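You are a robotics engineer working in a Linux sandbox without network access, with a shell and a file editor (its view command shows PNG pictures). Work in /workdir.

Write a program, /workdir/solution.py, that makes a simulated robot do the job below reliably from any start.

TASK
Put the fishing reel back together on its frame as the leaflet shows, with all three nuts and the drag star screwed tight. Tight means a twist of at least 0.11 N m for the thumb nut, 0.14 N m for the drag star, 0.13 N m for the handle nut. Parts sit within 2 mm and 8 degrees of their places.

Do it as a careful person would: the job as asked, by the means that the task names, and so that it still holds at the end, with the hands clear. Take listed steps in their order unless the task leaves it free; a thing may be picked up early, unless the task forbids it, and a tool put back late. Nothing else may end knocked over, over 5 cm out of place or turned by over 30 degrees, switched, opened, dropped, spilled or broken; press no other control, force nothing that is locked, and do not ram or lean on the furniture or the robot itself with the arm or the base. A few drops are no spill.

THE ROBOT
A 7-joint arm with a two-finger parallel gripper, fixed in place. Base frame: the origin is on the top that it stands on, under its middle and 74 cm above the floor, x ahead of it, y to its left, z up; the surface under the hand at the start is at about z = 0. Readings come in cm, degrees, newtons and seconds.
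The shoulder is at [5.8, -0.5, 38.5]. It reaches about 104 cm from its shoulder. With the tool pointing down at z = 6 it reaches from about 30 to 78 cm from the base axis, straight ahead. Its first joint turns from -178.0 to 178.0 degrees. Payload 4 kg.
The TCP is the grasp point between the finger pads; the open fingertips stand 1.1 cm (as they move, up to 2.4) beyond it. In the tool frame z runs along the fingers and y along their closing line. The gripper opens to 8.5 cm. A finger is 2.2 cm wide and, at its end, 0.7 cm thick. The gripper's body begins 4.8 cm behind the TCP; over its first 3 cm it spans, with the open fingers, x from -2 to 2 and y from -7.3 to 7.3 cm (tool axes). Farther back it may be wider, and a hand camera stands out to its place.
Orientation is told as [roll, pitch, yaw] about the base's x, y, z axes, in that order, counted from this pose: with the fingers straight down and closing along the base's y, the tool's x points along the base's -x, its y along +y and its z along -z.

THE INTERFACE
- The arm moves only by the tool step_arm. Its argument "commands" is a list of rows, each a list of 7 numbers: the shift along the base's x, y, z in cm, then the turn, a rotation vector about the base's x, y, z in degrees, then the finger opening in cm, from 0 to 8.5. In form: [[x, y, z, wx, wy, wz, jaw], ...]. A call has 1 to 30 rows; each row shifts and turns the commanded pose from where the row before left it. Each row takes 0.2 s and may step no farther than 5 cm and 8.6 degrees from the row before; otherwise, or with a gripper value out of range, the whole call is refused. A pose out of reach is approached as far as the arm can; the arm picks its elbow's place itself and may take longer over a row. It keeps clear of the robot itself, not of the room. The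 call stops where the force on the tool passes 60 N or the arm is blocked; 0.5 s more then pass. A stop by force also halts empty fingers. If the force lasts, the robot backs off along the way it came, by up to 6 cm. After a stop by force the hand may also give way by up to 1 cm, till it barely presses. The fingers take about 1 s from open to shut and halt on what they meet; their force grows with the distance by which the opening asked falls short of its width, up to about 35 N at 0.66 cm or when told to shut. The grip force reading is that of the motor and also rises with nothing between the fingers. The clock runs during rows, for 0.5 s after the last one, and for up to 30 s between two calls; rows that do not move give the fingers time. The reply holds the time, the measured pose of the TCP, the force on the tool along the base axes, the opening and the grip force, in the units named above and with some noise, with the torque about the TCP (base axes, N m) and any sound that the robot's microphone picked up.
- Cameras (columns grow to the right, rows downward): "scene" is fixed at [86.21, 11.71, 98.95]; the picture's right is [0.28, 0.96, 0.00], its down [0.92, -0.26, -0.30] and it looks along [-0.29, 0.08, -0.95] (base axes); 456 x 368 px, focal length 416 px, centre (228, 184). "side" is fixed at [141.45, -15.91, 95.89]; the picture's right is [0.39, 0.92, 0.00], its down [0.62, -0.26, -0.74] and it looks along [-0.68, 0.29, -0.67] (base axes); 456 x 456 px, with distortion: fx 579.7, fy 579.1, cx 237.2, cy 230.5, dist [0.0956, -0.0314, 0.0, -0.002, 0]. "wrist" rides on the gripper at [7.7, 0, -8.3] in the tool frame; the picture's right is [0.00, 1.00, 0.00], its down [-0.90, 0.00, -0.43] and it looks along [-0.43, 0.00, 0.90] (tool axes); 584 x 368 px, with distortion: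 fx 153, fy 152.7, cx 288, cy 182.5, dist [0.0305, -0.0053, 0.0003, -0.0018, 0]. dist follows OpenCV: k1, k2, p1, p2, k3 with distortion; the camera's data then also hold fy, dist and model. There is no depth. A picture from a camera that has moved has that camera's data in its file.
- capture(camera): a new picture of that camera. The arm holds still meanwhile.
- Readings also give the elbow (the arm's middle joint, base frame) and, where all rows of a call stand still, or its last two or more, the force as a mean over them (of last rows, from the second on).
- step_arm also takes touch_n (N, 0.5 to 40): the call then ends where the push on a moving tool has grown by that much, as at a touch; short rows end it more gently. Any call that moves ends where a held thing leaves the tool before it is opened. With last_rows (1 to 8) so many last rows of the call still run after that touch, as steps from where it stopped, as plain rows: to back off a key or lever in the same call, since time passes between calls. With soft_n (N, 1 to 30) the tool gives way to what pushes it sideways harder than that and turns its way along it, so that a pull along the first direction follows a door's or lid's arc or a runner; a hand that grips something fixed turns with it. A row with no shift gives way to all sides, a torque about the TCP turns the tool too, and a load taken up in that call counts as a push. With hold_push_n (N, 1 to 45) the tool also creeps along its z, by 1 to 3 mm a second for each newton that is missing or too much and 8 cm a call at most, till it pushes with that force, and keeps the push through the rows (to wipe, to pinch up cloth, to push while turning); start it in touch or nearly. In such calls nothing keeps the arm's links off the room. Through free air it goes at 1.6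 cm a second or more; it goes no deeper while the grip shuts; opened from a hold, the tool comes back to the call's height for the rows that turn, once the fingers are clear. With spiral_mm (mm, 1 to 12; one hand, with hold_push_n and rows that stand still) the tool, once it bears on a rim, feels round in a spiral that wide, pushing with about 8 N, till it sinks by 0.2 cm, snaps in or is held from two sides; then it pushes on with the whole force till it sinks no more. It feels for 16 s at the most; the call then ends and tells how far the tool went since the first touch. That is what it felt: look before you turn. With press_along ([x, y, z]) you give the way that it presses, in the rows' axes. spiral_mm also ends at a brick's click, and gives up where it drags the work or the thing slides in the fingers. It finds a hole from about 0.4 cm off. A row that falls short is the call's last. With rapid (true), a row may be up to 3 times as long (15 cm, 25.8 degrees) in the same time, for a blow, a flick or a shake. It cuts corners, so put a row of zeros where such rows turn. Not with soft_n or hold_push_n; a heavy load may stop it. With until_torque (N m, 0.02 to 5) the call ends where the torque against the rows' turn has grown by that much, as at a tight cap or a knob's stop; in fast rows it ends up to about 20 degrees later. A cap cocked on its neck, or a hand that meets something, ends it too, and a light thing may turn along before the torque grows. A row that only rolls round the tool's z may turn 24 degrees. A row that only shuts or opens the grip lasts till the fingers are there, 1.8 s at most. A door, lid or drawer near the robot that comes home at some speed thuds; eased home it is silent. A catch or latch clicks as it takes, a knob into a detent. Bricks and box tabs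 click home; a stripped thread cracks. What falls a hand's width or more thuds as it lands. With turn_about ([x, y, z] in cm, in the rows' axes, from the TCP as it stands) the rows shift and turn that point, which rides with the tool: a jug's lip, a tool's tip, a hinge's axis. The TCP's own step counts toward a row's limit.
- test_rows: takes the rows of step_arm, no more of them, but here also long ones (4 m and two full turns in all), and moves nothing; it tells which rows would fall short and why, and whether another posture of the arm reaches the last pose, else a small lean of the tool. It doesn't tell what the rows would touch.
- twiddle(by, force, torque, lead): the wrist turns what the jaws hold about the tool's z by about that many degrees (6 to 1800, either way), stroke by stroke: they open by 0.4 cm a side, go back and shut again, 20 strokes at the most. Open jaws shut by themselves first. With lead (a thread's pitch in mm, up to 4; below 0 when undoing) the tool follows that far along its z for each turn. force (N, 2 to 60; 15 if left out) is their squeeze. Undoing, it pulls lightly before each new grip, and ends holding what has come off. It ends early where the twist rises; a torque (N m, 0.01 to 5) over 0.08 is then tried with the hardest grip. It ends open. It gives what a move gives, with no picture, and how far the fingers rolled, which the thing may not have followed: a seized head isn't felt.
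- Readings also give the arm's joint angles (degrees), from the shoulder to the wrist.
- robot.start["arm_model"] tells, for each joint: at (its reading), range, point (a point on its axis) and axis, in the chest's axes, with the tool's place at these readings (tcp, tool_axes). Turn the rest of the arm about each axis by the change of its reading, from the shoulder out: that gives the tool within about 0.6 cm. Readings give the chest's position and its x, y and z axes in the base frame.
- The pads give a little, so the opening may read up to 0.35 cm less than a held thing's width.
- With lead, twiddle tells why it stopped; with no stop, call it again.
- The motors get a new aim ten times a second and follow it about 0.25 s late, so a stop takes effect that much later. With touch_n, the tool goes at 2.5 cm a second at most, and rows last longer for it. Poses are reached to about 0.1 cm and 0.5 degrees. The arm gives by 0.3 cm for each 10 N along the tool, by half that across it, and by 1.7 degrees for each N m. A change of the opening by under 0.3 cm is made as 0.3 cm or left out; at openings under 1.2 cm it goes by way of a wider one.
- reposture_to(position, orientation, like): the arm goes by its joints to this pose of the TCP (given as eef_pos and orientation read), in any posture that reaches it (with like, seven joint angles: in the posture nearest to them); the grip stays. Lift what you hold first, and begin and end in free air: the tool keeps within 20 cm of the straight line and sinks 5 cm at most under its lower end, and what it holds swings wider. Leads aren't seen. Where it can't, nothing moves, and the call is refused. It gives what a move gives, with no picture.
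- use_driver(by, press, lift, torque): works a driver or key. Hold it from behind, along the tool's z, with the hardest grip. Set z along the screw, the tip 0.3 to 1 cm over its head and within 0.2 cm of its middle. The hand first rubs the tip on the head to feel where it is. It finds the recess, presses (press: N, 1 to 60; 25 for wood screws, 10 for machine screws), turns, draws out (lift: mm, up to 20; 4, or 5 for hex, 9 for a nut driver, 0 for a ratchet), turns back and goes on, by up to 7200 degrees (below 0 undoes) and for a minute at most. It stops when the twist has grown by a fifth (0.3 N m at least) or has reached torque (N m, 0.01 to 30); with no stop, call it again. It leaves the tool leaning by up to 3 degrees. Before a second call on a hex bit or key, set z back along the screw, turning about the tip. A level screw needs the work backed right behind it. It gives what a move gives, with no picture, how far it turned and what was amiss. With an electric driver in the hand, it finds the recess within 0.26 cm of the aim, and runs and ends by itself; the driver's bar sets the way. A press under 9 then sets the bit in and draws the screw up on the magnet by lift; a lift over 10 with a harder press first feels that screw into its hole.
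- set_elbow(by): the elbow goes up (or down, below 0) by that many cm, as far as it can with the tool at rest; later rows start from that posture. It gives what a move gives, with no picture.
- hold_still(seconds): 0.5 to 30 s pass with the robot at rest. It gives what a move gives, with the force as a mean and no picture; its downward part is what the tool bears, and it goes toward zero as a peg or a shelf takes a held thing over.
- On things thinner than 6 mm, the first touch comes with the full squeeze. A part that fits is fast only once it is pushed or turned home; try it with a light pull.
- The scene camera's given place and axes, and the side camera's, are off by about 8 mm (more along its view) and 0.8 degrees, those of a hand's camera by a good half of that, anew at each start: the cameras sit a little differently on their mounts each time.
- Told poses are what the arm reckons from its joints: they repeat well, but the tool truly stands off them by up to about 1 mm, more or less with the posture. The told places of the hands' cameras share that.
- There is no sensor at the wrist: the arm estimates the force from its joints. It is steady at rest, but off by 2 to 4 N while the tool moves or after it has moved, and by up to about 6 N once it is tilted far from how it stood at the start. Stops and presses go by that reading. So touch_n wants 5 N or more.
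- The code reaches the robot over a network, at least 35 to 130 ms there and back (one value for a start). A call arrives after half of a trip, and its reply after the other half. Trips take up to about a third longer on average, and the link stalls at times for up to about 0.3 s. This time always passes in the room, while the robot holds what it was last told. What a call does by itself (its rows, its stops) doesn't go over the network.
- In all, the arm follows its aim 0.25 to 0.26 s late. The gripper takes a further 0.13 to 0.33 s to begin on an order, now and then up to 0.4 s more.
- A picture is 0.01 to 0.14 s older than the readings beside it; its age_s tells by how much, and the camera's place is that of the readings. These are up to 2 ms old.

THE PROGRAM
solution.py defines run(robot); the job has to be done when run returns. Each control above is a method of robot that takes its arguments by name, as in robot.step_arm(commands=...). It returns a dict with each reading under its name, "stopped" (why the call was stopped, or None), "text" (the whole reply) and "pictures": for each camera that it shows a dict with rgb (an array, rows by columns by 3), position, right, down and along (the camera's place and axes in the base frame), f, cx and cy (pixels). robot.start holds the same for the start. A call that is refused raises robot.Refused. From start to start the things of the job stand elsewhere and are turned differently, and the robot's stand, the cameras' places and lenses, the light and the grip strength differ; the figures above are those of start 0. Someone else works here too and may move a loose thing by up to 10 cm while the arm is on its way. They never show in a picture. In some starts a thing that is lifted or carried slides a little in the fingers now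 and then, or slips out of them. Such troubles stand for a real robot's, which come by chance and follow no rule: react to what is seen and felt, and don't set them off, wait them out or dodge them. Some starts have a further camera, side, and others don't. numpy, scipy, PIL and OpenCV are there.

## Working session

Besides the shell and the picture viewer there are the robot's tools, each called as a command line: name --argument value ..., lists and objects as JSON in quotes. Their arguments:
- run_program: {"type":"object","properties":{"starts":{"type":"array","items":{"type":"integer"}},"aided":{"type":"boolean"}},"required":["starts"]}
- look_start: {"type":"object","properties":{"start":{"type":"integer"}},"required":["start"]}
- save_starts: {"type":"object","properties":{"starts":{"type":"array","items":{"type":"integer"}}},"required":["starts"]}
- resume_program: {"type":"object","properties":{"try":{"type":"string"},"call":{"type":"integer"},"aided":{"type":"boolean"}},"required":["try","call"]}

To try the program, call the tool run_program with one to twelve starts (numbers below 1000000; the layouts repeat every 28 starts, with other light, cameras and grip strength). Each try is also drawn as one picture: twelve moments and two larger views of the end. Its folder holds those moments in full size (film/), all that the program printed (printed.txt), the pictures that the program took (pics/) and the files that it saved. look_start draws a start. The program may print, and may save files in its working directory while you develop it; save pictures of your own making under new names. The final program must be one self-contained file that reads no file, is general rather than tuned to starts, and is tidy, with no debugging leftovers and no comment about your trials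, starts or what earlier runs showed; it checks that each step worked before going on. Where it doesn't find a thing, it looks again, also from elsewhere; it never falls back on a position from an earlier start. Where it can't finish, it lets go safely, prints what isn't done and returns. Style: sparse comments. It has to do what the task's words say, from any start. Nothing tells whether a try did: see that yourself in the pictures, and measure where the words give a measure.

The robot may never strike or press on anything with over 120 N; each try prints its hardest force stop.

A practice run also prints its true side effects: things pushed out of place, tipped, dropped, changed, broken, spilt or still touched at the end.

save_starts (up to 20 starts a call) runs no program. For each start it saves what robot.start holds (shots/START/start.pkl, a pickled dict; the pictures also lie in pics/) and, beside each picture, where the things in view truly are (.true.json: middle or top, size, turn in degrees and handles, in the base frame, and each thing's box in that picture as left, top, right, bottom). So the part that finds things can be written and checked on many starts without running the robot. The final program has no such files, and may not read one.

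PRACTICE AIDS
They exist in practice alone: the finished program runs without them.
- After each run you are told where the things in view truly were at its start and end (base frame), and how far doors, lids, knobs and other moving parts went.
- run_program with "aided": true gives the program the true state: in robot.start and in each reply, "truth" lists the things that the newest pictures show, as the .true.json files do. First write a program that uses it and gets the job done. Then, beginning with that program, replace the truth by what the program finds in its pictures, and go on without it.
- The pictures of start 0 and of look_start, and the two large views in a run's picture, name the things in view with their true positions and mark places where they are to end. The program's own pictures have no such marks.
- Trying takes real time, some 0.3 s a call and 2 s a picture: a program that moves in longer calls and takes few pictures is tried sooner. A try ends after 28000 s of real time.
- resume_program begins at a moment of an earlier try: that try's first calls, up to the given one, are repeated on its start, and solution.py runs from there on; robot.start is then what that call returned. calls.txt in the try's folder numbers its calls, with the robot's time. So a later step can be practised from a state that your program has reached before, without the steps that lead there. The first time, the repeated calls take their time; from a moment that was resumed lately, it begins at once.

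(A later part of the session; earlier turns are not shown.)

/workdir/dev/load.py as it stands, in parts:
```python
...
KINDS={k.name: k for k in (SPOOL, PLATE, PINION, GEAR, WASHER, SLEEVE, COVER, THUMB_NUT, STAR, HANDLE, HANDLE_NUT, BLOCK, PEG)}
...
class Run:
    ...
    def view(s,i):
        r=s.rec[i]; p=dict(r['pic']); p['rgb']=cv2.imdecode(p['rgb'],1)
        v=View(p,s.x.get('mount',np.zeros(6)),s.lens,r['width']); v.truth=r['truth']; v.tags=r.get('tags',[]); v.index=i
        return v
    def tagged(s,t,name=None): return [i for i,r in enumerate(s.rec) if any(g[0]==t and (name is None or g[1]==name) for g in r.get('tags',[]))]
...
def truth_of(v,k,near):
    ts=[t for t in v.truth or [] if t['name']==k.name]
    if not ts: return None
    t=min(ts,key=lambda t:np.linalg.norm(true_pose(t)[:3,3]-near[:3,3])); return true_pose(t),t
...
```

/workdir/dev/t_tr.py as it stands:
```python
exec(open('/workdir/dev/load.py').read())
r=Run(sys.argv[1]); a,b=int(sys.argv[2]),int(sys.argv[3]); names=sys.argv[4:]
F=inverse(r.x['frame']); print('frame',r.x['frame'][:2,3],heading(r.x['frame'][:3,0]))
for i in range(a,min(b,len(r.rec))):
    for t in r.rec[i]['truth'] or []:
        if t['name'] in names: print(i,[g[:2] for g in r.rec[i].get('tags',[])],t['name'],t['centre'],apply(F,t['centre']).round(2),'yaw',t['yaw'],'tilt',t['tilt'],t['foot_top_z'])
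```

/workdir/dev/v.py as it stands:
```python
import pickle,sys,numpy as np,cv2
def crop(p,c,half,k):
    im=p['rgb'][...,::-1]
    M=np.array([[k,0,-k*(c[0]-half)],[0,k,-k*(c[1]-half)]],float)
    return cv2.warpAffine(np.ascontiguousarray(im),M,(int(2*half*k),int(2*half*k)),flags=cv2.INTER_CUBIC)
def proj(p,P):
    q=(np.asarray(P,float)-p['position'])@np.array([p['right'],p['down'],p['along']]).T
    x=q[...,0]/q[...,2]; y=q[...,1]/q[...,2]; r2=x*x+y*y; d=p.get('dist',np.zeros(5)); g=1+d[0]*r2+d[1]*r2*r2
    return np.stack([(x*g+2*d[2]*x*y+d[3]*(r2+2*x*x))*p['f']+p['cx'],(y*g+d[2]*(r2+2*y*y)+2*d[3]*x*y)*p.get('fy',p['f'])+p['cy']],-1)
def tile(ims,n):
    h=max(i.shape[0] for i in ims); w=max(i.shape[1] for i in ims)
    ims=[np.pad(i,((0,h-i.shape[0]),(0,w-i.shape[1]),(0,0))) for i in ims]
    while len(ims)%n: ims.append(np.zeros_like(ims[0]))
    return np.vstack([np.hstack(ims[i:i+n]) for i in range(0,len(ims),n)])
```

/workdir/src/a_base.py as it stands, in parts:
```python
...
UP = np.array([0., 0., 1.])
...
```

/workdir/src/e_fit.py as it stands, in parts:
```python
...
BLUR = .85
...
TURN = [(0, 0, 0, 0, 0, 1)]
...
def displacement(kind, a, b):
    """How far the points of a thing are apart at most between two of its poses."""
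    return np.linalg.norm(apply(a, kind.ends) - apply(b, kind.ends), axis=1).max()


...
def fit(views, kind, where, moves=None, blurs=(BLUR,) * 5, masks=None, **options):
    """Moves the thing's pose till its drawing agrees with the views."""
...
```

```bash
cd /workdir; for d in runs/016_*; do grep -h TRIAL $d/log.txt | sed "s/^\[[^]]*\] TRIAL/${d#runs/016_start}/"; done > /tmp/trials.txt; wc -l /tmp/trials.txt; for p in plate cover; do echo; echo $p clean: $(grep " $p - " /tmp/trials.txt | wc -l); grep " $p [A-G] " /tmp/trials.txt | sort -k3,3 -s | sed 's/ yaw [-0-9.]*//; s/  */ /g' | cut -c1-110; done | head -230
```

```text
218 /tmp/trials.txt

plate clean: 36
0 plate A r 0.223 hs [4.06 3.04 2.58 2.39 2.35] dt 54.0 off 1.874 res FAIL
10 plate A r 0.175 hs [ 2.78 -0.06] dt 10.6 off 0.188 res (12.1, 0, [8.4, 15.7])
10 plate A r 0.191 hs [ 4.07 -0.05] dt 12.3 off 0.23 res (12.1, 0, [8.4, 15.7])
2 plate A r 0.213 hs [4.07 0.01] dt 14.3 off 0.147 res (12.1, 0, [8.4, 15.7])
2 plate A r 0.14 hs [ 4.1 -0.02] dt 9.8 off 0.379 res (12.1, 0, [8.4, 15.7])
22 plate A r 0.102 hs [4.06 3.08 2.46 2.07 2.02] dt 50.9 off 1.517 res FAIL
25 plate A r 0.172 hs [4.08 0.26] dt 9.6 off 0.029 res (12.1, 0, [8.4, 15.7])
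25 plate A r 0.224 hs [4.11 0.02] dt 9.3 off 0.224 res (12.1, 0, [8.4, 15.7])
25 plate A r 0.129 hs [4.09 0.03] dt 9.5 off 0.115 res (12.1, 0, [8.4, 15.7])
3 plate A r 0.237 hs [ 3.99 -0.05] dt 8.5 off 0.249 res (12.1, 0, [8.4, 15.7])
3 plate A r 0.221 hs [ 4.08 -0.01] dt 9.7 off 0.228 res (12.1, 0, [8.4, 15.7])
3 plate A r 0.148 hs [2.91 0.22] dt 8.6 off 0.091 res (12.1, 0, [8.4, 15.7])
7 plate A r 0.147 hs [4.2 2.85 2.57 2.57 2.6 ] dt 35.6 off 0.521 res FAIL
7 plate A r 0.205 hs [4.1 0.08] dt 8.2 off 0.146 res (12.1, 0, [8.4, 15.7])
9 plate A r 0.206 hs [ 4.08 -0.03] dt 8.8 off 0.263 res (12.1, 0, [8.4, 15.7])
9 plate A r 0.094 hs [ 2.69 -0.03] dt 8.9 off 0.221 res (12.1, 0, [8.4, 15.7])
0 plate B r 0.119 hs [ 4.09 -0.01] dt 11.3 off 0.127 res (12.1, 0, [8.4, 15.7])
10 plate B r 0.147 hs [4.11 0.02] dt 12.5 off 0.179 res (12.1, 0, [8.4, 15.7])
10 plate B r 0.231 hs [ 4.04 -0. ] dt 12.8 off 0.198 res (12.1, 0, [8.4, 15.7])
2 plate B r 0.225 hs [4.02 2.65 2.63 2.37 2.34] dt 37.5 off 0.427 res FAIL
2 plate B r 0.243 hs [4.07 3.75 2.6 1.99 1.72] dt 61.1 off 1.582 res FAIL
25 plate B r 0.201 hs [ 4.08 -0.04] dt 12.8 off 0.2 res (12.1, 0, [8.4, 15.7])
25 plate B r 0.111 hs [2.48 0.01] dt 6.1 off 0.024 res (12.1, 0, [8.4, 15.7])
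3 plate B r 0.201 hs [ 4.02 -0.05] dt 10.8 off 0.144 res (12.1, 0, [8.4, 15.7])
3 plate B r 0.127 hs [ 2.66 -0.03] dt 5.6 off 0.069 res (12.1, 0, [8.4, 15.7])
3 plate B r 0.135 hs [ 3.99 -0.03] dt 14.2 off 0.249 res (12.1, 0, [8.4, 15.7])
7 plate B r 0.169 hs [ 2.71 2.26 2.26 1.87 -0.14] dt 34.1 off 0.294 res (12.1, 0, [8.4, 15.7])
7 plate B r 0.133 hs [ 2.64 -0.19] dt 6.1 off 0.071 res (12.1, 0, [8.4, 15.7])
9 plate B r 0.118 hs [4.1 0.15] dt 14.7 off 0.226 res (12.1, 0, [8.4, 15.7])
9 plate B r 0.175 hs [ 4.1 -0.01] dt 10.1 off 0.248 res (12.1, 0, [8.4, 15.7])
0 plate C r 0.129 hs [5.66 5.47 5.27 5.11 4.91] dt 77.6 off 0.082 res FAIL
10 plate C r 0.114 hs [ 3.98 -0.05] dt 12.9 off 0.192 res (12.1, 0, [8.4, 15.7])
10 plate C r 0.193 hs [ 2.65 2.47 2.29 -0.47] dt 61.3 off 0.252 res (12.1, 0, [8.4, 15.7])
10 plate C r 0.147 hs [ 4.04 -0.06] dt 10.3 off 0.126 res (12.1, 0, [8.4, 15.7])
2 plate C r 0.223 hs [4.08 0.01] dt 11.5 off 0.267 res (12.1, 0, [8.4, 15.7])
2 plate C r 0.119 hs [2.67 0.02] dt 7.9 off 0.166 res (12.1, 0, [8.4, 15.7])
25 plate C r 0.21 hs [3.98 0.03] dt 10.1 off 0.136 res (12.1, 0, [8.4, 15.7])
25 plate C r 0.148 hs [ 4.1 -0.03] dt 12.3 off 0.172 res (12.1, 0, [8.4, 15.7])
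3 plate C r 0.242 hs [ 4.03 -0.03] dt 9.8 off 0.228 res (12.1, 0, [8.4, 15.7])
3 plate C r 0.144 hs [3.98 0.16] dt 9.8 off 0.276 res (12.1, 0, [8.4, 15.7])
3 plate C r 0.191 hs [ 4.08 -0.03] dt 12.2 off 0.267 res (12.1, 0, [8.4, 15.7])
7 plate C r 0.133 hs [2.63 2.4 2.23 1.21 0.35] dt 59.9 off 0.32 res (12.1, 0, [8.4, 15.7])
7 plate C r 0.137 hs [ 4.09 -0.07] dt 9.3 off 0.175 res (12.1, 0, [8.4, 15.7])
9 plate C r 0.23 hs [4.07 0.14] dt 12.5 off 0.359 res (12.1, 0, [8.4, 15.7])
9 plate C r 0.234 hs [ 2.68 2.57 -0.06] dt 40.6 off 0.116 res (12.1, 0, [8.4, 15.7])
9 plate C r 0.174 hs [3.37 2.56 1.3 0.33] dt 20.4 off 0.132 res (12.1, 0, [8.4, 15.7])
0 plate D r 0.222 hs [ 4.09 -0.08] dt 12.2 off 0.277 res (12.1, 0, [8.4, 15.7])
10 plate D r 0.198 hs [4. 0.13] dt 14.0 off 0.183 res (12.1, 0, [8.4, 15.7])
10 plate D r 0.186 hs [ 4.08 -0. ] dt 14.8 off 0.099 res (12.1, 0, [8.4, 15.7])
10 plate D r 0.239 hs [ 2.66 2.65 -0.01] dt 11.2 off 0.181 res (12.1, 0, [8.4, 15.7])
2 plate D r 0.127 hs [ 4.05 -0.03] dt 10.4 off 0.174 res (12.1, 0, [8.4, 15.7])
2 plate D r 0.089 hs [2.68 0.01] dt 7.5 off 0.101 res (12.1, 0, [8.4, 15.7])
25 plate D r 0.144 hs [4.11 0. ] dt 12.0 off 0.209 res (12.1, 0, [8.4, 15.7])
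25 plate D r 0.131 hs [ 2.6 -0. ] dt 7.8 off 0.034 res (12.1, 0, [8.4, 15.7])
3 plate D r 0.095 hs [ 2.59 -0.04] dt 7.4 off 0.069 res (12.1, 0, [8.4, 15.7])
3 plate D r 0.179 hs [4.08 2.24 2.2 2.2 2.17] dt 32.3 off 1.226 res FAIL
3 plate D r 0.149 hs [2.64 0.01] dt 7.4 off 0.067 res (12.1, 0, [8.4, 15.7])
7 plate D r 0.213 hs [4.05 2.48 2.27 2.25 2.26] dt 23.0 off 0.219 res FAIL
7 plate D r 0.19 hs [ 4.15 -0.07] dt 13.1 off 0.172 res (12.1, 0, [8.4, 15.7])
9 plate D r 0.223 hs [3.4 0.72 0.65 0.63 0.59] dt 18.5 off 0.145 res FAIL
9 plate D r 0.16 hs [ 2.3 -0.04] dt 7.3 off 0.054 res (12.1, 0, [8.4, 15.7])
9 plate D r 0.2 hs [4.13 0.01] dt 12.1 off 0.281 res (12.1, 0, [8.4, 15.7])
0 plate E r 0.207 hs [4.09 0.44] dt 10.5 off 0.058 res (12.1, 0, [8.4, 15.7])
10 plate E r 0.195 hs [4.04 3.89 3.8 3.8 3.79] dt 31.5 off 0.085 res FAIL
10 plate E r 0.083 hs [4.05 0.23] dt 10.6 off 0.03 res (12.1, 0, [8.4, 15.7])
10 plate E r 0.201 hs [ 2.62 1.38 -0.05] dt 17.5 off 0.063 res (12.1, 0, [8.4, 15.7])
15 plate E r 0.239 hs [4.02 2.9 2.68 2.64 2.66] dt 31.5 off 0.127 res FAIL
2 plate E r 0.242 hs [ 4.09 4.06 4.09 4.05 -0.06] dt 31.8 off 0.229 res (12.1, 0, [8.4, 15.7])
2 plate E r 0.128 hs [ 2.7 -0.01] dt 10.0 off 0.087 res (12.1, 0, [8.4, 15.7])
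25 plate E r 0.188 hs [ 4.1 3.99 -0.01] dt 16.9 off 0.008 res (12.1, 0, [8.4, 15.7])
25 plate E r 0.203 hs [ 2.69 -0.04] dt 11.0 off 0.062 res (12.1, 0, [8.4, 15.7])
25 plate E r 0.124 hs [ 4. 2.68 2.22 -0.04] dt 24.3 off 0.035 res (12.1, 0, [8.4, 15.7])
3 plate E r 0.134 hs [4.04 3.96 3.97 2.59 2.44] dt 31.4 off 0.109 res FAIL
3 plate E r 0.159 hs [2.66 2.67 2.64 2.63 2.61] dt 31.5 off 0.13 res FAIL
4 plate E r 0.244 hs [4.08 4.05 4.05 3.99 0.91] dt 31.8 off 0.093 res FAIL
7 plate E r 0.106 hs [ 2.57 -0.02] dt 10.1 off 0.071 res (12.1, 0, [8.4, 15.7])
7 plate E r 0.18 hs [ 4.07 3.86 -0.35] dt 17.6 off 0.08 res (12.1, 0, [8.4, 15.7])
9 plate E r 0.219 hs [4.05 0.03] dt 9.3 off 0.096 res (12.1, 0, [8.4, 15.7])
9 plate E r 0.114 hs [2.67 0.01] dt 10.2 off 0.03 res (12.1, 0, [8.4, 15.7])
9 plate E r 0.179 hs [ 2.59 -0.02] dt 10.0 off 0.027 res (12.1, 0, [8.4, 15.7])
0 plate F r 0.148 hs [ 4.08 -0. ] dt 8.2 off 0.204 res (12.1, 0, [8.4, 15.7])
10 plate F r 0.14 hs [ 4.09 -0.07] dt 9.4 off 0.175 res (12.1, 0, [8.4, 15.7])
10 plate F r 0.214 hs [ 4.02 -0.04] dt 11.9 off 0.263 res (12.1, 0, [8.4, 15.7])
10 plate F r 0.203 hs [ 2.77 -9. ] dt 2.7 off 0.101 res (12.1, 0, [8.4, 15.7])
2 plate F r 0.212 hs [ 4.01 2.85 -9. ] dt 11.5 off 0.2 res (12.1, 0, [8.4, 15.7])
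2 plate F r 0.207 hs [ 4.04 -0.03] dt 10.6 off 0.244 res (12.1, 0, [8.4, 15.7])
25 plate F r 0.193 hs [ 4.06 2.27 -9. ] dt 12.6 off 0.267 res (12.1, 0, [8.4, 15.7])
25 plate F r 0.147 hs [ 4.02 -0.03] dt 9.2 off 0.257 res (12.1, 0, [8.4, 15.7])
25 plate F r 0.241 hs [ 4.09 2.61 -9. ] dt 9.1 off 0.204 res (12.1, 0, [8.4, 15.7])
3 plate F r 0.182 hs [4.07 0.01] dt 10.3 off 0.257 res (12.1, 0, [8.4, 15.7])
3 plate F r 0.163 hs [ 2.65 -9. ] dt 2.7 off 0.084 res (12.1, 0, [8.4, 15.7])
7 plate F r 0.184 hs [ 2.63 -9. ] dt 2.7 off 0.082 res (12.1, 0, [8.4, 15.7])
7 plate F r 0.209 hs [ 4.03 2.8 -9. ] dt 8.6 off 0.264 res (15.2, 19, [9.6, 20.7])
9 plate F r 0.222 hs [ 2.67 -9. ] dt 2.7 off 0.084 res (12.1, 0, [8.4, 15.7])
9 plate F r 0.168 hs [3.52 0.3 ] dt 12.0 off 0.056 res (12.1, 0, [8.4, 15.7])
9 plate F r 0.182 hs [ 2.72 -9. ] dt 2.6 off 0.08 res (12.1, 0, [8.4, 15.7])
0 plate G r 0.24 hs [ 2.65 -0.03] dt 9.2 off 0.218 res (12.1, 0, [8.4, 15.7])
10 plate G r 0.237 hs [ 4.03 -0.06] dt 11.9 off 0.297 res (12.1, 0, [8.4, 15.7])
10 plate G r 0.159 hs [4.06 0.01] dt 11.9 off 0.149 res (12.1, 0, [8.4, 15.7])
2 plate G r 0.092 hs [2.23 0.35] dt 12.1 off 0.294 res (12.1, 0, [8.4, 15.7])
2 plate G r 0.229 hs [4.08 4.03 0.86 0.05] dt 55.0 off 1.608 res (7.2, 67, [0.3, 14.2])
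22 plate G r 0.223 hs [ 3.99 -0.01] dt 13.2 off 0.212 res (12.1, 0, [8.4, 15.7])
25 plate G r 0.236 hs [ 3.97 0.46 -0.08] dt 27.9 off 0.133 res (12.1, 0, [8.4, 15.7])
25 plate G r 0.213 hs [ 4.13 -0.02] dt 10.7 off 0.294 res (12.1, 0, [8.4, 15.7])
25 plate G r 0.092 hs [ 4.09 -0.01] dt 10.6 off 0.144 res (12.1, 0, [8.4, 15.7])
3 plate G r 0.238 hs [ 4.04 1.03 -0.04] dt 19.3 off 0.251 res (12.1, 0, [8.4, 15.7])
3 plate G r 0.19 hs [ 4.07 -0.02] dt 10.3 off 0.246 res (12.1, 0, [8.4, 15.7])
7 plate G r 0.183 hs [ 3.96 -0.04] dt 11.0 off 0.179 res (12.1, 0, [8.4, 15.7])
9 plate G r 0.114 hs [4.06 2.57 2.36 2.42 2.19] dt 54.1 off 0.983 res FAIL
9 plate G r 0.092 hs [ 2.82 -0.07] dt 16.7 off 0.112 res (12.1, 0, [8.4, 15.7])

cover clean: 22
13 cover A r 0.208 hs [ 1.94 -0.07] dt 11.7 off 0.251 res (10.8, 0, [8.9, 12.6])
13 cover A r 0.234 hs [ 1.91 1.47 -0.15] dt 38.9 off 0.247 res (10.8, 0, [8.9, 12.6])
25 cover A r 0.124 hs [2.02 0.12] dt 10.0 off 0.161 res (10.9, 1, [8.9, 12.8])
25 cover A r 0.201 hs [ 1.94 -0.13] dt 14.2 off 0.274 res (10.8, 0, [8.9, 12.6])
3 cover A r 0.121 hs [1.63 0.87 0.83 0.82 0.79] dt 65.7 off 0.909 res FAIL
3 cover A r 0.212 hs [ 1.51 -0.11] dt 19.1 off 0.258 res (10.8, 0, [8.9, 12.6])
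3 cover A r 0.215 hs [2.02 0.15] dt 11.9 off 0.266 res (10.9, 2, [8.9, 12.9])
13 cover B r 0.188 hs [ 1.46 -0.14] dt 7.5 off 0.133 res (10.8, 0, [8.9, 12.6])
13 cover B r 0.2 hs [1.58 1.57 1.56 0.07] dt 16.1 off 0.22 res (10.9, 1, [8.9, 12.8])
25 cover B r 0.114 hs [ 1.88 1.87 1.51 -0.13] dt 18.8 off 0.137 res (10.8, 0, [8.9, 12.6])
25 cover B r 0.234 hs [1.72 0.07] dt 7.1 off 0.096 res (10.8, 0, [8.9, 12.6])
3 cover B r 0.138 hs [ 1.6 1.5 1.52 -0.02] dt 24.4 off 0.206 res (10.9, 1, [8.9, 12.9])
3 cover B r 0.19 hs [ 1.99 1.86 1.85 -0.03] dt 17.5 off 0.206 res (10.8, 0, [8.9, 12.6])
3 cover B r 0.095 hs [ 1.61 1.54 1.54 1.36 -0.12] dt 41.8 off 0.317 res (10.8, 0, [8.9, 12.6])
10 cover C r 0.212 hs [ 1.95 -0.06] dt 11.8 off 0.173 res (10.8, 0, [8.9, 12.6])
13 cover C r 0.163 hs [ 1.6 1.38 1.36 -0.11] dt 50.5 off 0.294 res (10.8, 0, [8.9, 12.6])
25 cover C r 0.221 hs [ 1.58 -0.04] dt 12.6 off 0.199 res (10.8, 0, [8.9, 12.6])
25 cover C r 0.199 hs [1.62 0.16] dt 11.1 off 0.169 res (10.9, 2, [8.9, 13.0])
3 cover C r 0.233 hs [ 1.48 -0.1 ] dt 13.3 off 0.171 res (10.8, 0, [8.9, 12.6])
3 cover C r 0.197 hs [ 1.56 1.5 1.45 1.51 -0.07] dt 73.5 off 0.241 res (10.8, 0, [8.9, 12.6])
3 cover C r 0.238 hs [ 1.76 -0.15] dt 24.0 off 0.117 res (10.8, 0, [8.9, 12.6])
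10 cover D r 0.227 hs [1.93 1.94 1.9 0.18] dt 15.3 off 0.164 res (10.9, 1, [8.9, 12.9])
13 cover D r 0.185 hs [1.46 1.39 1.4 1.4 1.4 ] dt 17.9 off 0.228 res FAIL
25 cover D r 0.1 hs [1.59 0.18] dt 8.8 off 0.105 res (10.9, 2, [8.9, 13.0])
25 cover D r 0.109 hs [1.55 0.1 ] dt 8.8 off 0.02 res (10.8, 0, [8.9, 12.6])
3 cover D r 0.188 hs [2.02 1.86 1.52 1.54 1.47] dt 18.6 off 0.168 res FAIL
3 cover D r 0.155 hs [1.98 1.85 1.48 1.48 1.5 ] dt 18.3 off 0.222 res FAIL
3 cover D r 0.195 hs [1.61 1.49 1.49 1.51 1.52] dt 18.3 off 0.191 res FAIL
10 cover E r 0.224 hs [ 1.53 -0.05] dt 11.2 off 0.105 res (10.8, 0, [8.9, 12.6])
13 cover E r 0.207 hs [ 1.54 -0.05] dt 11.7 off 0.14 res (10.8, 0, [8.9, 12.6])
15 cover E r 0.14 hs [1.41 1.39 1.35 1.32 1.26] dt 33.8 off 0.141 res FAIL
25 cover E r 0.222 hs [ 1.76 -0.04] dt 11.7 off 0.107 res (10.8, 0, [8.9, 12.6])
25 cover E r 0.195 hs [1.58 0.09] dt 11.6 off 0.111 res (10.9, 1, [8.9, 12.9])
25 cover E r 0.142 hs [1.56 1.56 1.54 1.54 1.48] dt 33.8 off 0.061 res FAIL
3 cover E r 0.239 hs [1.58 1.56 1.54 1.54 1.55] dt 33.2 off 0.142 res FAIL
3 cover E r 0.233 hs [1.95 1.56 1.56 1.53 1.51] dt 33.1 off 0.106 res FAIL
4 cover E r 0.18 hs [2.08 1.87 1.43 1.45 1.44] dt 32.9 off 0.132 res FAIL
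10 cover F r 0.197 hs [ 1.57 -9. ] dt 4.4 off 0.009 res (12.2, 9, [9.6, 14.8])
13 cover F r 0.126 hs [ 1.49 -9. ] dt 4.4 off 0.048 res (11.6, 12, [8.4, 14.8])
15 cover F r 0.154 hs [ 1.58 -9. ] dt 4.4 off 0.058 res (12.3, 7, [9.8, 14.7])
25 cover F r 0.231 hs [ 1.65 -9. ] dt 4.5 off 0.032 res (10.8, 0, [8.9, 12.6])
25 cover F r 0.195 hs [ 1.52 -9. ] dt 4.5 off 0.037 res (10.8, 0, [8.9, 12.6])
25 cover F r 0.124 hs [ 1.57 -9. ] dt 4.3 off 0.06 res (12.1, 13, [9.2, 14.9])
3 cover F r 0.243 hs [ 1.57 -9. ] dt 4.3 off 0.048 res (10.8, 0, [8.9, 12.6])
3 cover F r 0.221 hs [ 1.48 -9. ] dt 4.3 off 0.073 res (12.2, 9, [9.7, 14.8])
13 cover G r 0.232 hs [1.77 0.16] dt 12.5 off 0.156 res (10.9, 2, [8.9, 13.0])
25 cover G r 0.137 hs [1.39 0.08] dt 16.1 off 0.135 res (10.8, 0, [8.9, 12.6])
25 cover G r 0.239 hs [1.62 0.1 ] dt 12.5 off 0.176 res (10.9, 1, [8.9, 12.8])
3 cover G r 0.249 hs [1.5 0.05] dt 13.5 off 0.268 res (10.9, 1, [8.9, 12.8])
3 cover G r 0.245 hs [2. 0.04] dt 19.0 off 0.177 res (10.9, 1, [8.9, 12.9])
```

```bash
cd /workdir; for d in runs/016_*; do echo "== $d"; grep -E "SLIP|TROUBLE|SEEK|REFUSED|likeliest" $d/log.txt | cut -c1-120 | awk '{k=$0; sub(/^\[[^]]*\] */,"",k); if(k!=p) print; p=k}' | head -9; done
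```

```text
== runs/016_start0
[228s #89 p24 r433] TROUBLE the bridge plate did not go on
[369s #150 p33 r657] SLIP bridge plate [52.87  5.42  8.81]
[369s #150 p33 r657] SEEK bridge plate [52.87  5.42  0.  ]
[421s #174 p40 r722] TROUBLE the grip missed the bridge plate
[887s #524 p99 r1327] SLIP
[887s #524 p99 r1327] SEEK bridge plate [50.02 26.31  0.  ]
== runs/016_start10
[1242s #854 p144 r2030] TROUBLE Trouble('the grip missed the side cover')
== runs/016_start13
[178s #79 p26 r363] TROUBLE StopIteration()
[741s #492 p100 r1544] TROUBLE Trouble('the grip missed the side cover')
== runs/016_start15
[319s #150 p35 r600] TROUBLE StopIteration()
[461s #262 p63 r812] TROUBLE the drag sleeve slid in the fingers
[742s #440 p93 r1447] TROUBLE Trouble('the grip missed the side cover')
== runs/016_start2
[154s #61 p22 r470] likeliest [ -21566.07       0.     -1526.63   -6847.02  -12507.81  -17836.76  -22975.49  -27666.12  
[998s #619 p103 r1633] TROUBLE Trouble('the grip missed the bridge plate')
[1150s #734 p122 r1811] TROUBLE the grip missed the drag sleeve
[1156s #740 p125 r1820] SEEK drag sleeve [65.05 48.86  0.  ]
[1291s #804 p139 r2238] TROUBLE the side cover did not go on
[1718s #983 p166 r3697] TROUBLE Trouble('the grip missed the side cover')
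== runs/016_start22
[223s #90 p24 r441] TROUBLE the bridge plate did not go on
[442s #235 p48 r742] TROUBLE the bridge plate slid in the fingers
[447s #237 p48 r750] TROUBLE the arm fell short of its goal
== runs/016_start25
[223s #83 p24 r462] TROUBLE the bridge plate did not go on
[1701s #1180 p195 r2939] TROUBLE Trouble('the grip missed the side cover')
== runs/016_start26
[194s #82 p26 r398] TROUBLE StopIteration()
[369s #194 p53 r680] SLIP drag sleeve [61.23 13.42 17.07]
[369s #194 p53 r680] SEEK drag sleeve [61.23 13.42  0.  ]
== runs/016_start3
[1076s #755 p130 r1638] TROUBLE the drag washer did not go on
[2018s #1327 p216 r4048] TROUBLE Trouble('the grip missed the side cover')
== runs/016_start4
[270s #144 p35 r429] TROUBLE StopIteration()
[314s #192 p51 r499] TROUBLE the main gear has moved
[319s #198 p54 r508] SEEK main gear [ 35.74 -34.8    0.  ]
[646s #388 p92 r1365] TROUBLE StopIteration()
== runs/016_start7
[580s #295 p52 r961] TROUBLE the bridge plate did not go on
[890s #548 p90 r1360] TROUBLE Trouble('the grip missed the bridge plate')
[1015s #620 p98 r1539] TROUBLE the pinion did not go on
== runs/016_start9
[1131s #762 p133 r1806] TROUBLE the side cover slid in the fingers
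[1177s #794 p140 r1875] TROUBLE StopIteration()
```

```bash
cd /workdir; f() { sed 's/q \[[^]]*\]//; s/; the commanded pose.*//; s/.press_along.: \[0, 0, -1\]//' | cut -c1-${1:-200}; }; echo 15; sed -n '/gripped drag sleeve/,/grasp side cover/p' runs/016_start15/log.txt | grep -v "   \. " | f; python dev/t_tr.py 016_start15 60 72 'drag sleeve' | cut -c1-170; echo 22; sed -n '/TROUBLE the bridge plate slid/,$p' runs/016_start22/log.txt | head -8 | cut -c1-330;  grep -B12 "TROUBLE the bridge plate slid" runs/016_start22/log.txt | f 220; echo 3; grep -B22 "TROUBLE the drag washer did not" runs/016_start3/log.txt | grep -v "   \. " | f
```

```text
15
[452s #257 p62 r793] gripped drag sleeve 1.33 0.129
[461s #262 p63 r812] slide drag sleeve 0.506 0.501
[461s #262 p63 r812] TROUBLE the drag sleeve slid in the fingers
[461s #262 p63 r813] STAGE drag sleeve [62.02 12.07  0.  ] 1.0
[490s #272 p65 r856] confirm drag sleeve [62.02 12.1   0.  ] moved 0.025 up 1.0 score 0.807 2 (0, 107)
[490s #272 p65 r857] grasp drag sleeve direct True tilt 0.0 0.0 opening 2.39 of 12 r 57.304
[494s #275 p66 r860] confirm drag sleeve [62.07 12.12  0.  ] moved 0.054 up 1.0 score 0.816 2 
[501s #282 p67 r867] gripped drag sleeve 1.37 0.184
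[507s #287 p68 r878] slide drag sleeve 0.029 0.012
[513s #289 p68 r896] foot drag sleeve -0.01
[513s #290 p69 r897] slide drag sleeve 0.239 0.228
[520s #296 p70 r909] confirm side cover [56.72 -0.89  0.  ] moved 0.037 up 1.0 score 0.609 1 
[520s #296 p70 r909] grasp side cover direct True tilt 0.0 0.0 opening 2.9 of 12 r 51.097
frame [50.025 24.071] 0.20615307084500514
60 [('pre', 'drag sleeve')] drag sleeve [84.6, 21.5, 1.4] [34.57 -2.7   1.4 ] yaw 45.0 tilt 0 [0.0, 2.8]
61 [('hand', 'drag sleeve')] drag sleeve [84.6, 21.5, 1.4] [34.57 -2.7   1.4 ] yaw 36.0 tilt 0 [0.0, 2.8]
62 [('hand', 'drag sleeve')] drag sleeve [50.0, 21.2, 18.2] [-0.03 -2.87 18.2 ] yaw 81.0 tilt 1 [16.8, 19.6]
63 [('look', 'drag sleeve')] drag sleeve [62.0, 12.0, 1.4] [ 11.93 -12.11   1.4 ] yaw 7.0 tilt 0 [0.0, 2.8]
64 [] drag sleeve [62.0, 12.0, 1.4] [ 11.93 -12.11   1.4 ] yaw 7.0 tilt 0 [0.0, 2.8]
65 [('pre', 'drag sleeve')] drag sleeve [62.0, 12.0, 1.4] [ 11.93 -12.11   1.4 ] yaw 7.0 tilt 0 [0.0, 2.8]
66 [('hand', 'drag sleeve')] drag sleeve [62.0, 11.9, 1.4] [ 11.93 -12.21   1.4 ] yaw 6.0 tilt 0 [0.0, 2.8]
67 [('hand', 'drag sleeve')] drag sleeve [50.1, 21.1, 18.3] [ 0.06 -2.97 18.3 ] yaw 21.0 tilt 0 [16.9, 19.7]
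68 [('hand', 'drag sleeve')] drag sleeve [50.0, 21.2, 11.6] [-0.03 -2.87 11.6 ] yaw 21.0 tilt 0 [10.2, 13.0]
69 [('look', 'side cover')] drag sleeve [50.0, 21.2, 11.6] [-0.03 -2.87 11.6 ] yaw 21.0 tilt 0 [10.2, 13.0]
70 [('pre', 'side cover')] drag sleeve [50.0, 21.2, 11.6] [-0.03 -2.87 11.6 ] yaw 21.0 tilt 0 [10.2, 13.0]
71 [('hand', 'side cover')] drag sleeve [50.0, 21.2, 11.6] [-0.03 -2.87 11.6 ] yaw 21.0 tilt 0 [10.2, 13.0]
22
[442s #235 p48 r742] TROUBLE the bridge plate slid in the fingers
[442s #235 p48 r742] STAGE bridge plate [48.07 -1.12  0.  ] 1.0
[444s #236 p48 r746]    . step 1  p [45.09, 26.06, 20.85] o [0.0, -0.2, -134.9] F [0.1, 1.6, -1.7] w 0.55 g 21.1 q [34, 35, 0, 98, 0, 48, 12] 
[447s #237 p48 r750]    . repo 0  p [47.23, -2.41, 7.8] o [-0.5, 1.1, -179.6] F [3.9, 13.0, 32.7] w 0.55 g 22.0 q [-4, 45, 0, 114, -2, 19, 6] 
[447s #237 p48 r750] TROUBLE the arm fell short of its goal
[447s #237 p48 r751] STAGE bridge plate [48.07 -1.12  0.  ] 1.0
[448s #238 p48 r753]    . repo 0  p [47.22, -2.44, 7.8] o [-0.5, 1.0, -179.6] F [3.7, 12.6, 32.7] w 0.55 g 21.2 q [-4, 45, 0, 114, -2, 19, 6] 
[448s #238 p48 r753] TROUBLE the arm fell short of its goal
[431s #224 p45 r727]    . repo 0  p [46.97, -3.17, 14.17] o [-0.2, 0.0, -177.7] F [0.4, 2.3, 0.4] w 1.91 g 0.0  
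[432s #225 p45 r728]    . step 2  p [47.04, -3.21, 8.11] o [-0.1, -0.1, -177.7] F [1.1, 0.5, 0.6] w 1.91 g 0.1  
[432s #226 p46 r729] confirm bridge plate [48.85 -1.14  0.  ] moved 0.018 up 1.0 score 0.806 2 
[433s #227 p46 r730]    . step 1  p [46.96, -3.21, 7.63] o [-0.1, 0.0, -177.7] F [-1.2, 2.5, -0.6] w 1.91 g 0.1  
[435s #228 p46 r731]    . step 4 {'touch_n': 8.0} p [46.95, -3.19, 3.6] o [-0.1, -0.1, -177.7] F [0.2, 3.4, -0.9] w 1.91 g 0.0  
[437s #229 p46 r732]    . step 1  p [46.96, -3.19, 3.64] o [-0.1, 0.0, -177.7] F [0.0, 3.1, -0.3] w 0.81 g 23.1  ['mean force: [0.07, 3.22, -0.17]']
[437s #230 p47 r733] gripped bridge plate 0.81 0.17
[438s #231 p47 r735]    . step 3  p [46.93, -3.21, 4.82] o [-0.1, -0.1, -177.7] F [-1.3, 3.5, -1.1] w 0.81 g 23.1  
[439s #232 p47 r736]    . step 1  p [46.92, -3.2, 7.93] o [-0.1, 0.0, -177.7] F [-0.4, 2.5, -1.6] w 0.85 g 0.2  
[442s #233 p47 r740]    . repo 0  p [45.41, 25.86, 21.11] o [1.1, -0.2, -134.8] F [5.0, -4.2, 1.5] w 0.71 g 22.9  
[442s #234 p47 r741]    . step 1  p [45.61, 25.23, 19.1] o [1.2, -0.5, -135.2] F [1.4, -15.2, 20.3] w 0.55 g 21.9  
[442s #235 p48 r742] slide bridge plate 0.535 -0.534
[442s #235 p48 r742] TROUBLE the bridge plate slid in the fingers
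3
[1050s #736 p127 r1591] confirm drag washer [78.3  49.88  1.5 ] moved 0.007 up 1.0 score 0.6 2 
[1057s #743 p128 r1597] gripped drag washer 2.76 0.045
[1066s #748 p129 r1616] slide drag washer 0.014 -0.012
[1074s #753 p129 r1631] foot drag washer 0.249
[1074s #754 p130 r1632] slide drag washer 0.818 0.816
[1076s #755 p130 r1638] TROUBLE the drag washer did not go on
```

```bash
cd /workdir; python - <<'EOF'
import re,numpy as np
rows=[]
for l in open('/tmp/trials.txt'):
    m=re.match(r'(\d+) (\w+) (\S) r ([\d.]+) yaw ([-\d.]+) hs \[([^\]]*)\] dt ([\d.]+) off ([\d.]+) res (.*)',l)
    rows.append((int(m[1]),m[2],m[3],float(m[4]),float(m[5]),np.array(m[6].split(),float),m[9]))
print('plate, first spiral from top')
for lo,hi in((0,.5),(.5,1),(1,1.5)):
    s=[r for r in rows if r[1]=='plate' and r[2] in 'ABCDFG' and r[5][0]>3.4 and lo<=abs(r[4])<hi]
    c=[r for r in rows if r[1]=='plate' and lo<=abs(r[4])<hi]
    print(lo,hi,len(s),sum(r[5][1]<.5 for r in s),'clean',sum(r[2]=='-' for r in c),'of',len(c))
for p in('plate','cover'):
  for lo,hi in((.08,.12),(.12,.16),(.16,.2),(.2,.25)):
    c=[r for r in rows if r[1]==p and lo<=r[3]<hi]; print(p,lo,'clean',sum(r[2]=='-' for r in c),'of',len(c))
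print([(r[0],round(r[5][0],2),r[6][1:8]) for r in rows if r[1]=='cover' and r[2]=='-'])
print([(r[0],round(r[5][0],2),r[6][1:8]) for r in rows if r[1]=='plate' and r[2]=='-' and '12.1, 0' not in r[6]])
EOF
```

```text
plate, first spiral from top
0 0.5 21 18 clean 9 of 46
0.5 1 27 19 clean 17 of 56
1 1.5 17 13 clean 10 of 44
plate 0.08 clean 19 of 35
plate 0.12 clean 11 of 37
plate 0.16 clean 3 of 28
plate 0.2 clean 3 of 46
cover 0.08 clean 10 of 14
cover 0.12 clean 3 of 13
cover 0.16 clean 4 of 16
cover 0.2 clean 5 of 29
[(10, np.float64(0.13), '10.9, 1'), (10, np.float64(0.18), '10.9, 2'), (10, np.float64(0.17), '10.9, 2'), (10, np.float64(0.18), '10.9, 2'), (13, np.float64(0.2), '10.8, 0'), (13, np.float64(0.18), '10.8, 0'), (13, np.float64(0.1), '10.9, 1'), (13, np.float64(0.16), '10.8, 0'), (13, np.float64(0.17), '10.9, 1'), (13, np.float64(-0.02), '10.8, 0'), (13, np.float64(0.09), '10.8, 0'), (13, np.float64(0.11), '10.9, 1'), (13, np.float64(0.01), '10.8, 0'), (15, np.float64(0.1), '10.8, 0'), (15, np.float64(0.2), '10.9, 2'), (25, np.float64(0.1), '10.9, 1'), (25, np.float64(-0.03), '10.9, 1'), (25, np.float64(0.01), '10.8, 0'), (25, np.float64(0.14), '10.9, 1'), (25, np.float64(0.18), '10.9, 2'), (25, np.float64(0.11), '10.8, 0'), (4, np.float64(0.08), '10.9, 1')]
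[]
```

```bash
cd /workdir; cat > dev/t_slide2.py <<'EOF'
exec(open('/workdir/dev/load.py').read())
import collections
cases=[]
for d in sorted(glob.glob('runs/01[56]_*')):
    r=Run(d[5:]); idx=r.tagged('hand'); n=collections.Counter()
    for i in idx:
        if not any(g[0]=='pre' for g in r.rec[i-1].get('tags',[])) or i+1 not in idx: continue
        g=r.rec[i]['tags'][0]; k=KINDS[g[1]]; a,b=r.view(i),r.view(i+1)
        ta,tb=truth_of(a,k,g[2]),truth_of(b,k,r.rec[i+1]['tags'][0][2])
        if not ta or not tb: continue
        dz=(tb[1]['centre'][2]-b.tool[2,3])-(ta[1]['centre'][2]-a.tool[2,3])
        seen=r.rec[i+1]['tags'][0][2]
        if seen[2,3]<12: continue
        moves=[(*UP,0,0,0),(*b.tool[:3,1],0,0,0)]+TURN*bool(k.symmetry)
        w=fit([b],k,seen,moves,(1.5,1.2,1)+(BLUR,)*4)
        cases.append((d[5:],i,k.name,dz,tb[1]['tilt'],w[2,3]-seen[2,3],displacement(k,w,seen)))
pickle.dump(cases,open('dev/slides.pkl','wb'))
for name in KINDS:
    c=[x for x in cases if x[2]==name]
    if not c: continue
    e=np.array([x[5]-x[3] for x in c]); print(f'{name:14} n {len(c)} err mean {e.mean():.2f} sd {e.std():.2f} range {e.min():.2f} {e.max():.2f}', 'true slides',[(x[0][2:].replace('_start',':'),round(x[3],2),x[4],round(x[5],2),round(x[6],2)) for x in c if abs(x[3])>.17 or x[4]>1])
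EOF
python dev/t_slide2.py | sed 's/np.float64//g'
```

```text
line spool     n 23 err mean 0.11 sd 0.15 range -0.20 0.42 true slides [('5:11', (-0.16), 2, (0.09), (0.17)), ('6:22', (-0.19), 0, (-0.16), (0.19))]
bridge plate   n 45 err mean 0.15 sd 0.60 range -0.09 4.09 true slides [('5:12', (-0.24), 2, (0.11), (0.14)), ('5:19', (-0.28), 1, (-0.07), (0.19)), ('6:2', (-0.2), 5, (-0.22), (0.24)), ('6:22', (-4.6), 10, (-0.51), (0.55)), ('6:9', (-0.11), 2, (0.06), (0.06))]
pinion         n 33 err mean 0.02 sd 0.10 range -0.19 0.26 true slides []
main gear      n 21 err mean 0.01 sd 0.08 range -0.18 0.14 true slides [('5:19', (0.01), 180, (-0.16), (0.16))]
drag washer    n 22 err mean 0.04 sd 0.08 range -0.11 0.19 true slides [('6:2', (-0.04), 3, (-0.0), (0.06))]
drag sleeve    n 22 err mean 0.05 sd 0.15 range -0.21 0.52 true slides []
side cover     n 38 err mean -0.02 sd 0.10 range -0.17 0.22 true slides [('5:12', (-0.36), 1, (-0.43), (0.48)), ('5:19', (-0.64), 1, (-0.71), (0.78)), ('5:19', (-0.35), 1, (-0.41), (0.48)), ('6:9', (-0.59), 2, (-0.57), (0.68))]
thumb nut      n 24 err mean 0.02 sd 0.08 range -0.13 0.17 true slides [('5:19', (0.24), 0, (0.36), (0.36))]
drag star      n 11 err mean -0.00 sd 0.16 range -0.43 0.23 true slides [('5:12', (0.39), 0, (-0.05), (0.06))]
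paddle handle  n 11 err mean 0.13 sd 0.15 range -0.14 0.33 true slides []
handle nut     n 11 err mean -0.10 sd 0.07 range -0.21 0.02 true slides [('5:0', (0.22), 0, (0.05), (0.05))]
```

```bash
cd /workdir; ls; ls src dev; wc -l src/*; cat dev/build.sh; cat dev/m_main.py; cat dev/devtail.py
```

```text
__pycache__
dev
pics
runs
shots
solution.py
src
start0
dev:
__pycache__
ba1.py
build.sh
devtail.py
ed.py
exp_asm.py
frames.pkl
g1.py
g2.py
layouts.pkl
leaf.py
leans.pkl
load.py
m19.npy
m_data.py
m_drop.py
m_ease.py
m_main.py
reproj.pkl
slides.pkl
src_v1
stat1.py
t_bias.py
t_crop.py
t_dims.py
t_fallen.py
t_hand.py
t_lean0.py
t_lean1.py
t_lp.py
t_lying.py
t_nut.py
t_plan.py
t_reproj.py
t_res.py
t_search.py
t_show.py
t_slide.py
t_slide2.py
t_tr.py
t_truth.py
t_yaw.py
v.py
vis.py
xlib.py

src:
a_base.py
b_parts.py
c_arm.py
d_view.py
e_fit.py
f_search.py
g_bench.py
h_job.py
  121 src/a_base.py
  172 src/b_parts.py
  255 src/c_arm.py
   89 src/d_view.py
  159 src/e_fit.py
  215 src/f_search.py
  195 src/g_bench.py
  298 src/h_job.py
 1504 total
#!/bin/bash
# build.sh MAIN : development build
cd /workdir; cat src/[a-y]_*.py | sed 's/^def run(robot)/def real_run(robot)/' > solution.py; cat dev/devtail.py dev/$1 >> solution.py; python -m py_compile solution.py

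EXTRA = {}
_ff = Job.find_frame
def _find_frame(job):
    views = _ff(job); EXTRA.update(lens=job.lens, mount=job.mount, frame=job.frame, leaflet=job.leaflet); return views
Job.find_frame = _find_frame
def dev_main(robot):
    real_run(robot)

# ======== development harness (not part of the final program)
import pickle as _pk, time as _tm, traceback as _tb
np.set_printoptions(precision=2, suppress=True, linewidth=200)
_LOG = open('log.txt', 'w'); _T0 = _tm.time(); _REC = []; _NOW = [0., 0]; _TRUTH = []
def log(*a):
    print(f'[{_NOW[0]:.0f}s #{_NOW[1]} p{len(_REC)} r{_tm.time()-_T0:.0f}]', *[round(float(x), 3) if isinstance(x, (float, np.floating)) else x for x in a], file=_LOG, flush=True)
def tag(*a):
    if _REC: _REC[-1].setdefault('tags', []).append(a)
_SKIP = ('t:','eef_pos','orientation','force','wrist_torque','gripper_w','grip_force','joint','elbow','chest')
class Proxy:
    def __init__(s, robot):
        s._r = robot; s.start = robot.start; s.Refused = robot.Refused; s.last = robot.start
        _TRUTH[:] = robot.start.get('truth', [])
    def __getattr__(s, name):
        f = getattr(s._r, name)
        def call(**k):
            try: r = f(**k)
            except s._r.Refused as e:
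                log('   .', name, 'REFUSED', str(e)[:200]); raise
            _NOW[1] += 1
            if 't' in r: _NOW[0] = r['t']
            if name == 'capture':
                p = dict(r['pictures'][k['camera']]); p['rgb'] = cv2.imencode('.png', p['rgb'])[1]
                _REC.append(dict(pic=p, truth=r.get('truth'), width=s.last['gripper_width'], call=_NOW[1], joints=s.last['joint angles']))
                _TRUTH[:] = r.get('truth') or []
            elif 'eef_pos' in r:
                s.last = r
                if name == 'twiddle' and not hasattr(Proxy, 'told'): Proxy.told = 1; log('KEYS', list(r))
                t = [l for l in r['text'].split('\n') if not l.startswith(_SKIP)]
                o = {a: b for a, b in k.items() if a not in ('commands', 'position', 'orientation', 'like')}
                log('   .', name[:4], len(k.get('commands', ())), o or '', 'p', r['eef_pos'], 'o', r['orientation'], 'F', r['force'], 'w', r['gripper_width'], 'g', r['grip_force'], 'q', [round(x) for x in r['joint angles']], t or '')
            return r
        return call
def run(robot):
    try: dev_main(Proxy(robot))
    except Exception:
        log(_tb.format_exc()); print('EXC', _tb.format_exc()[-300:])
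    finally:
        _pk.dump(dict(rec=_REC, start={k: v for k, v in robot.start.items()}, extra=globals().get('EXTRA')), open('rec.pkl', 'wb'))
```

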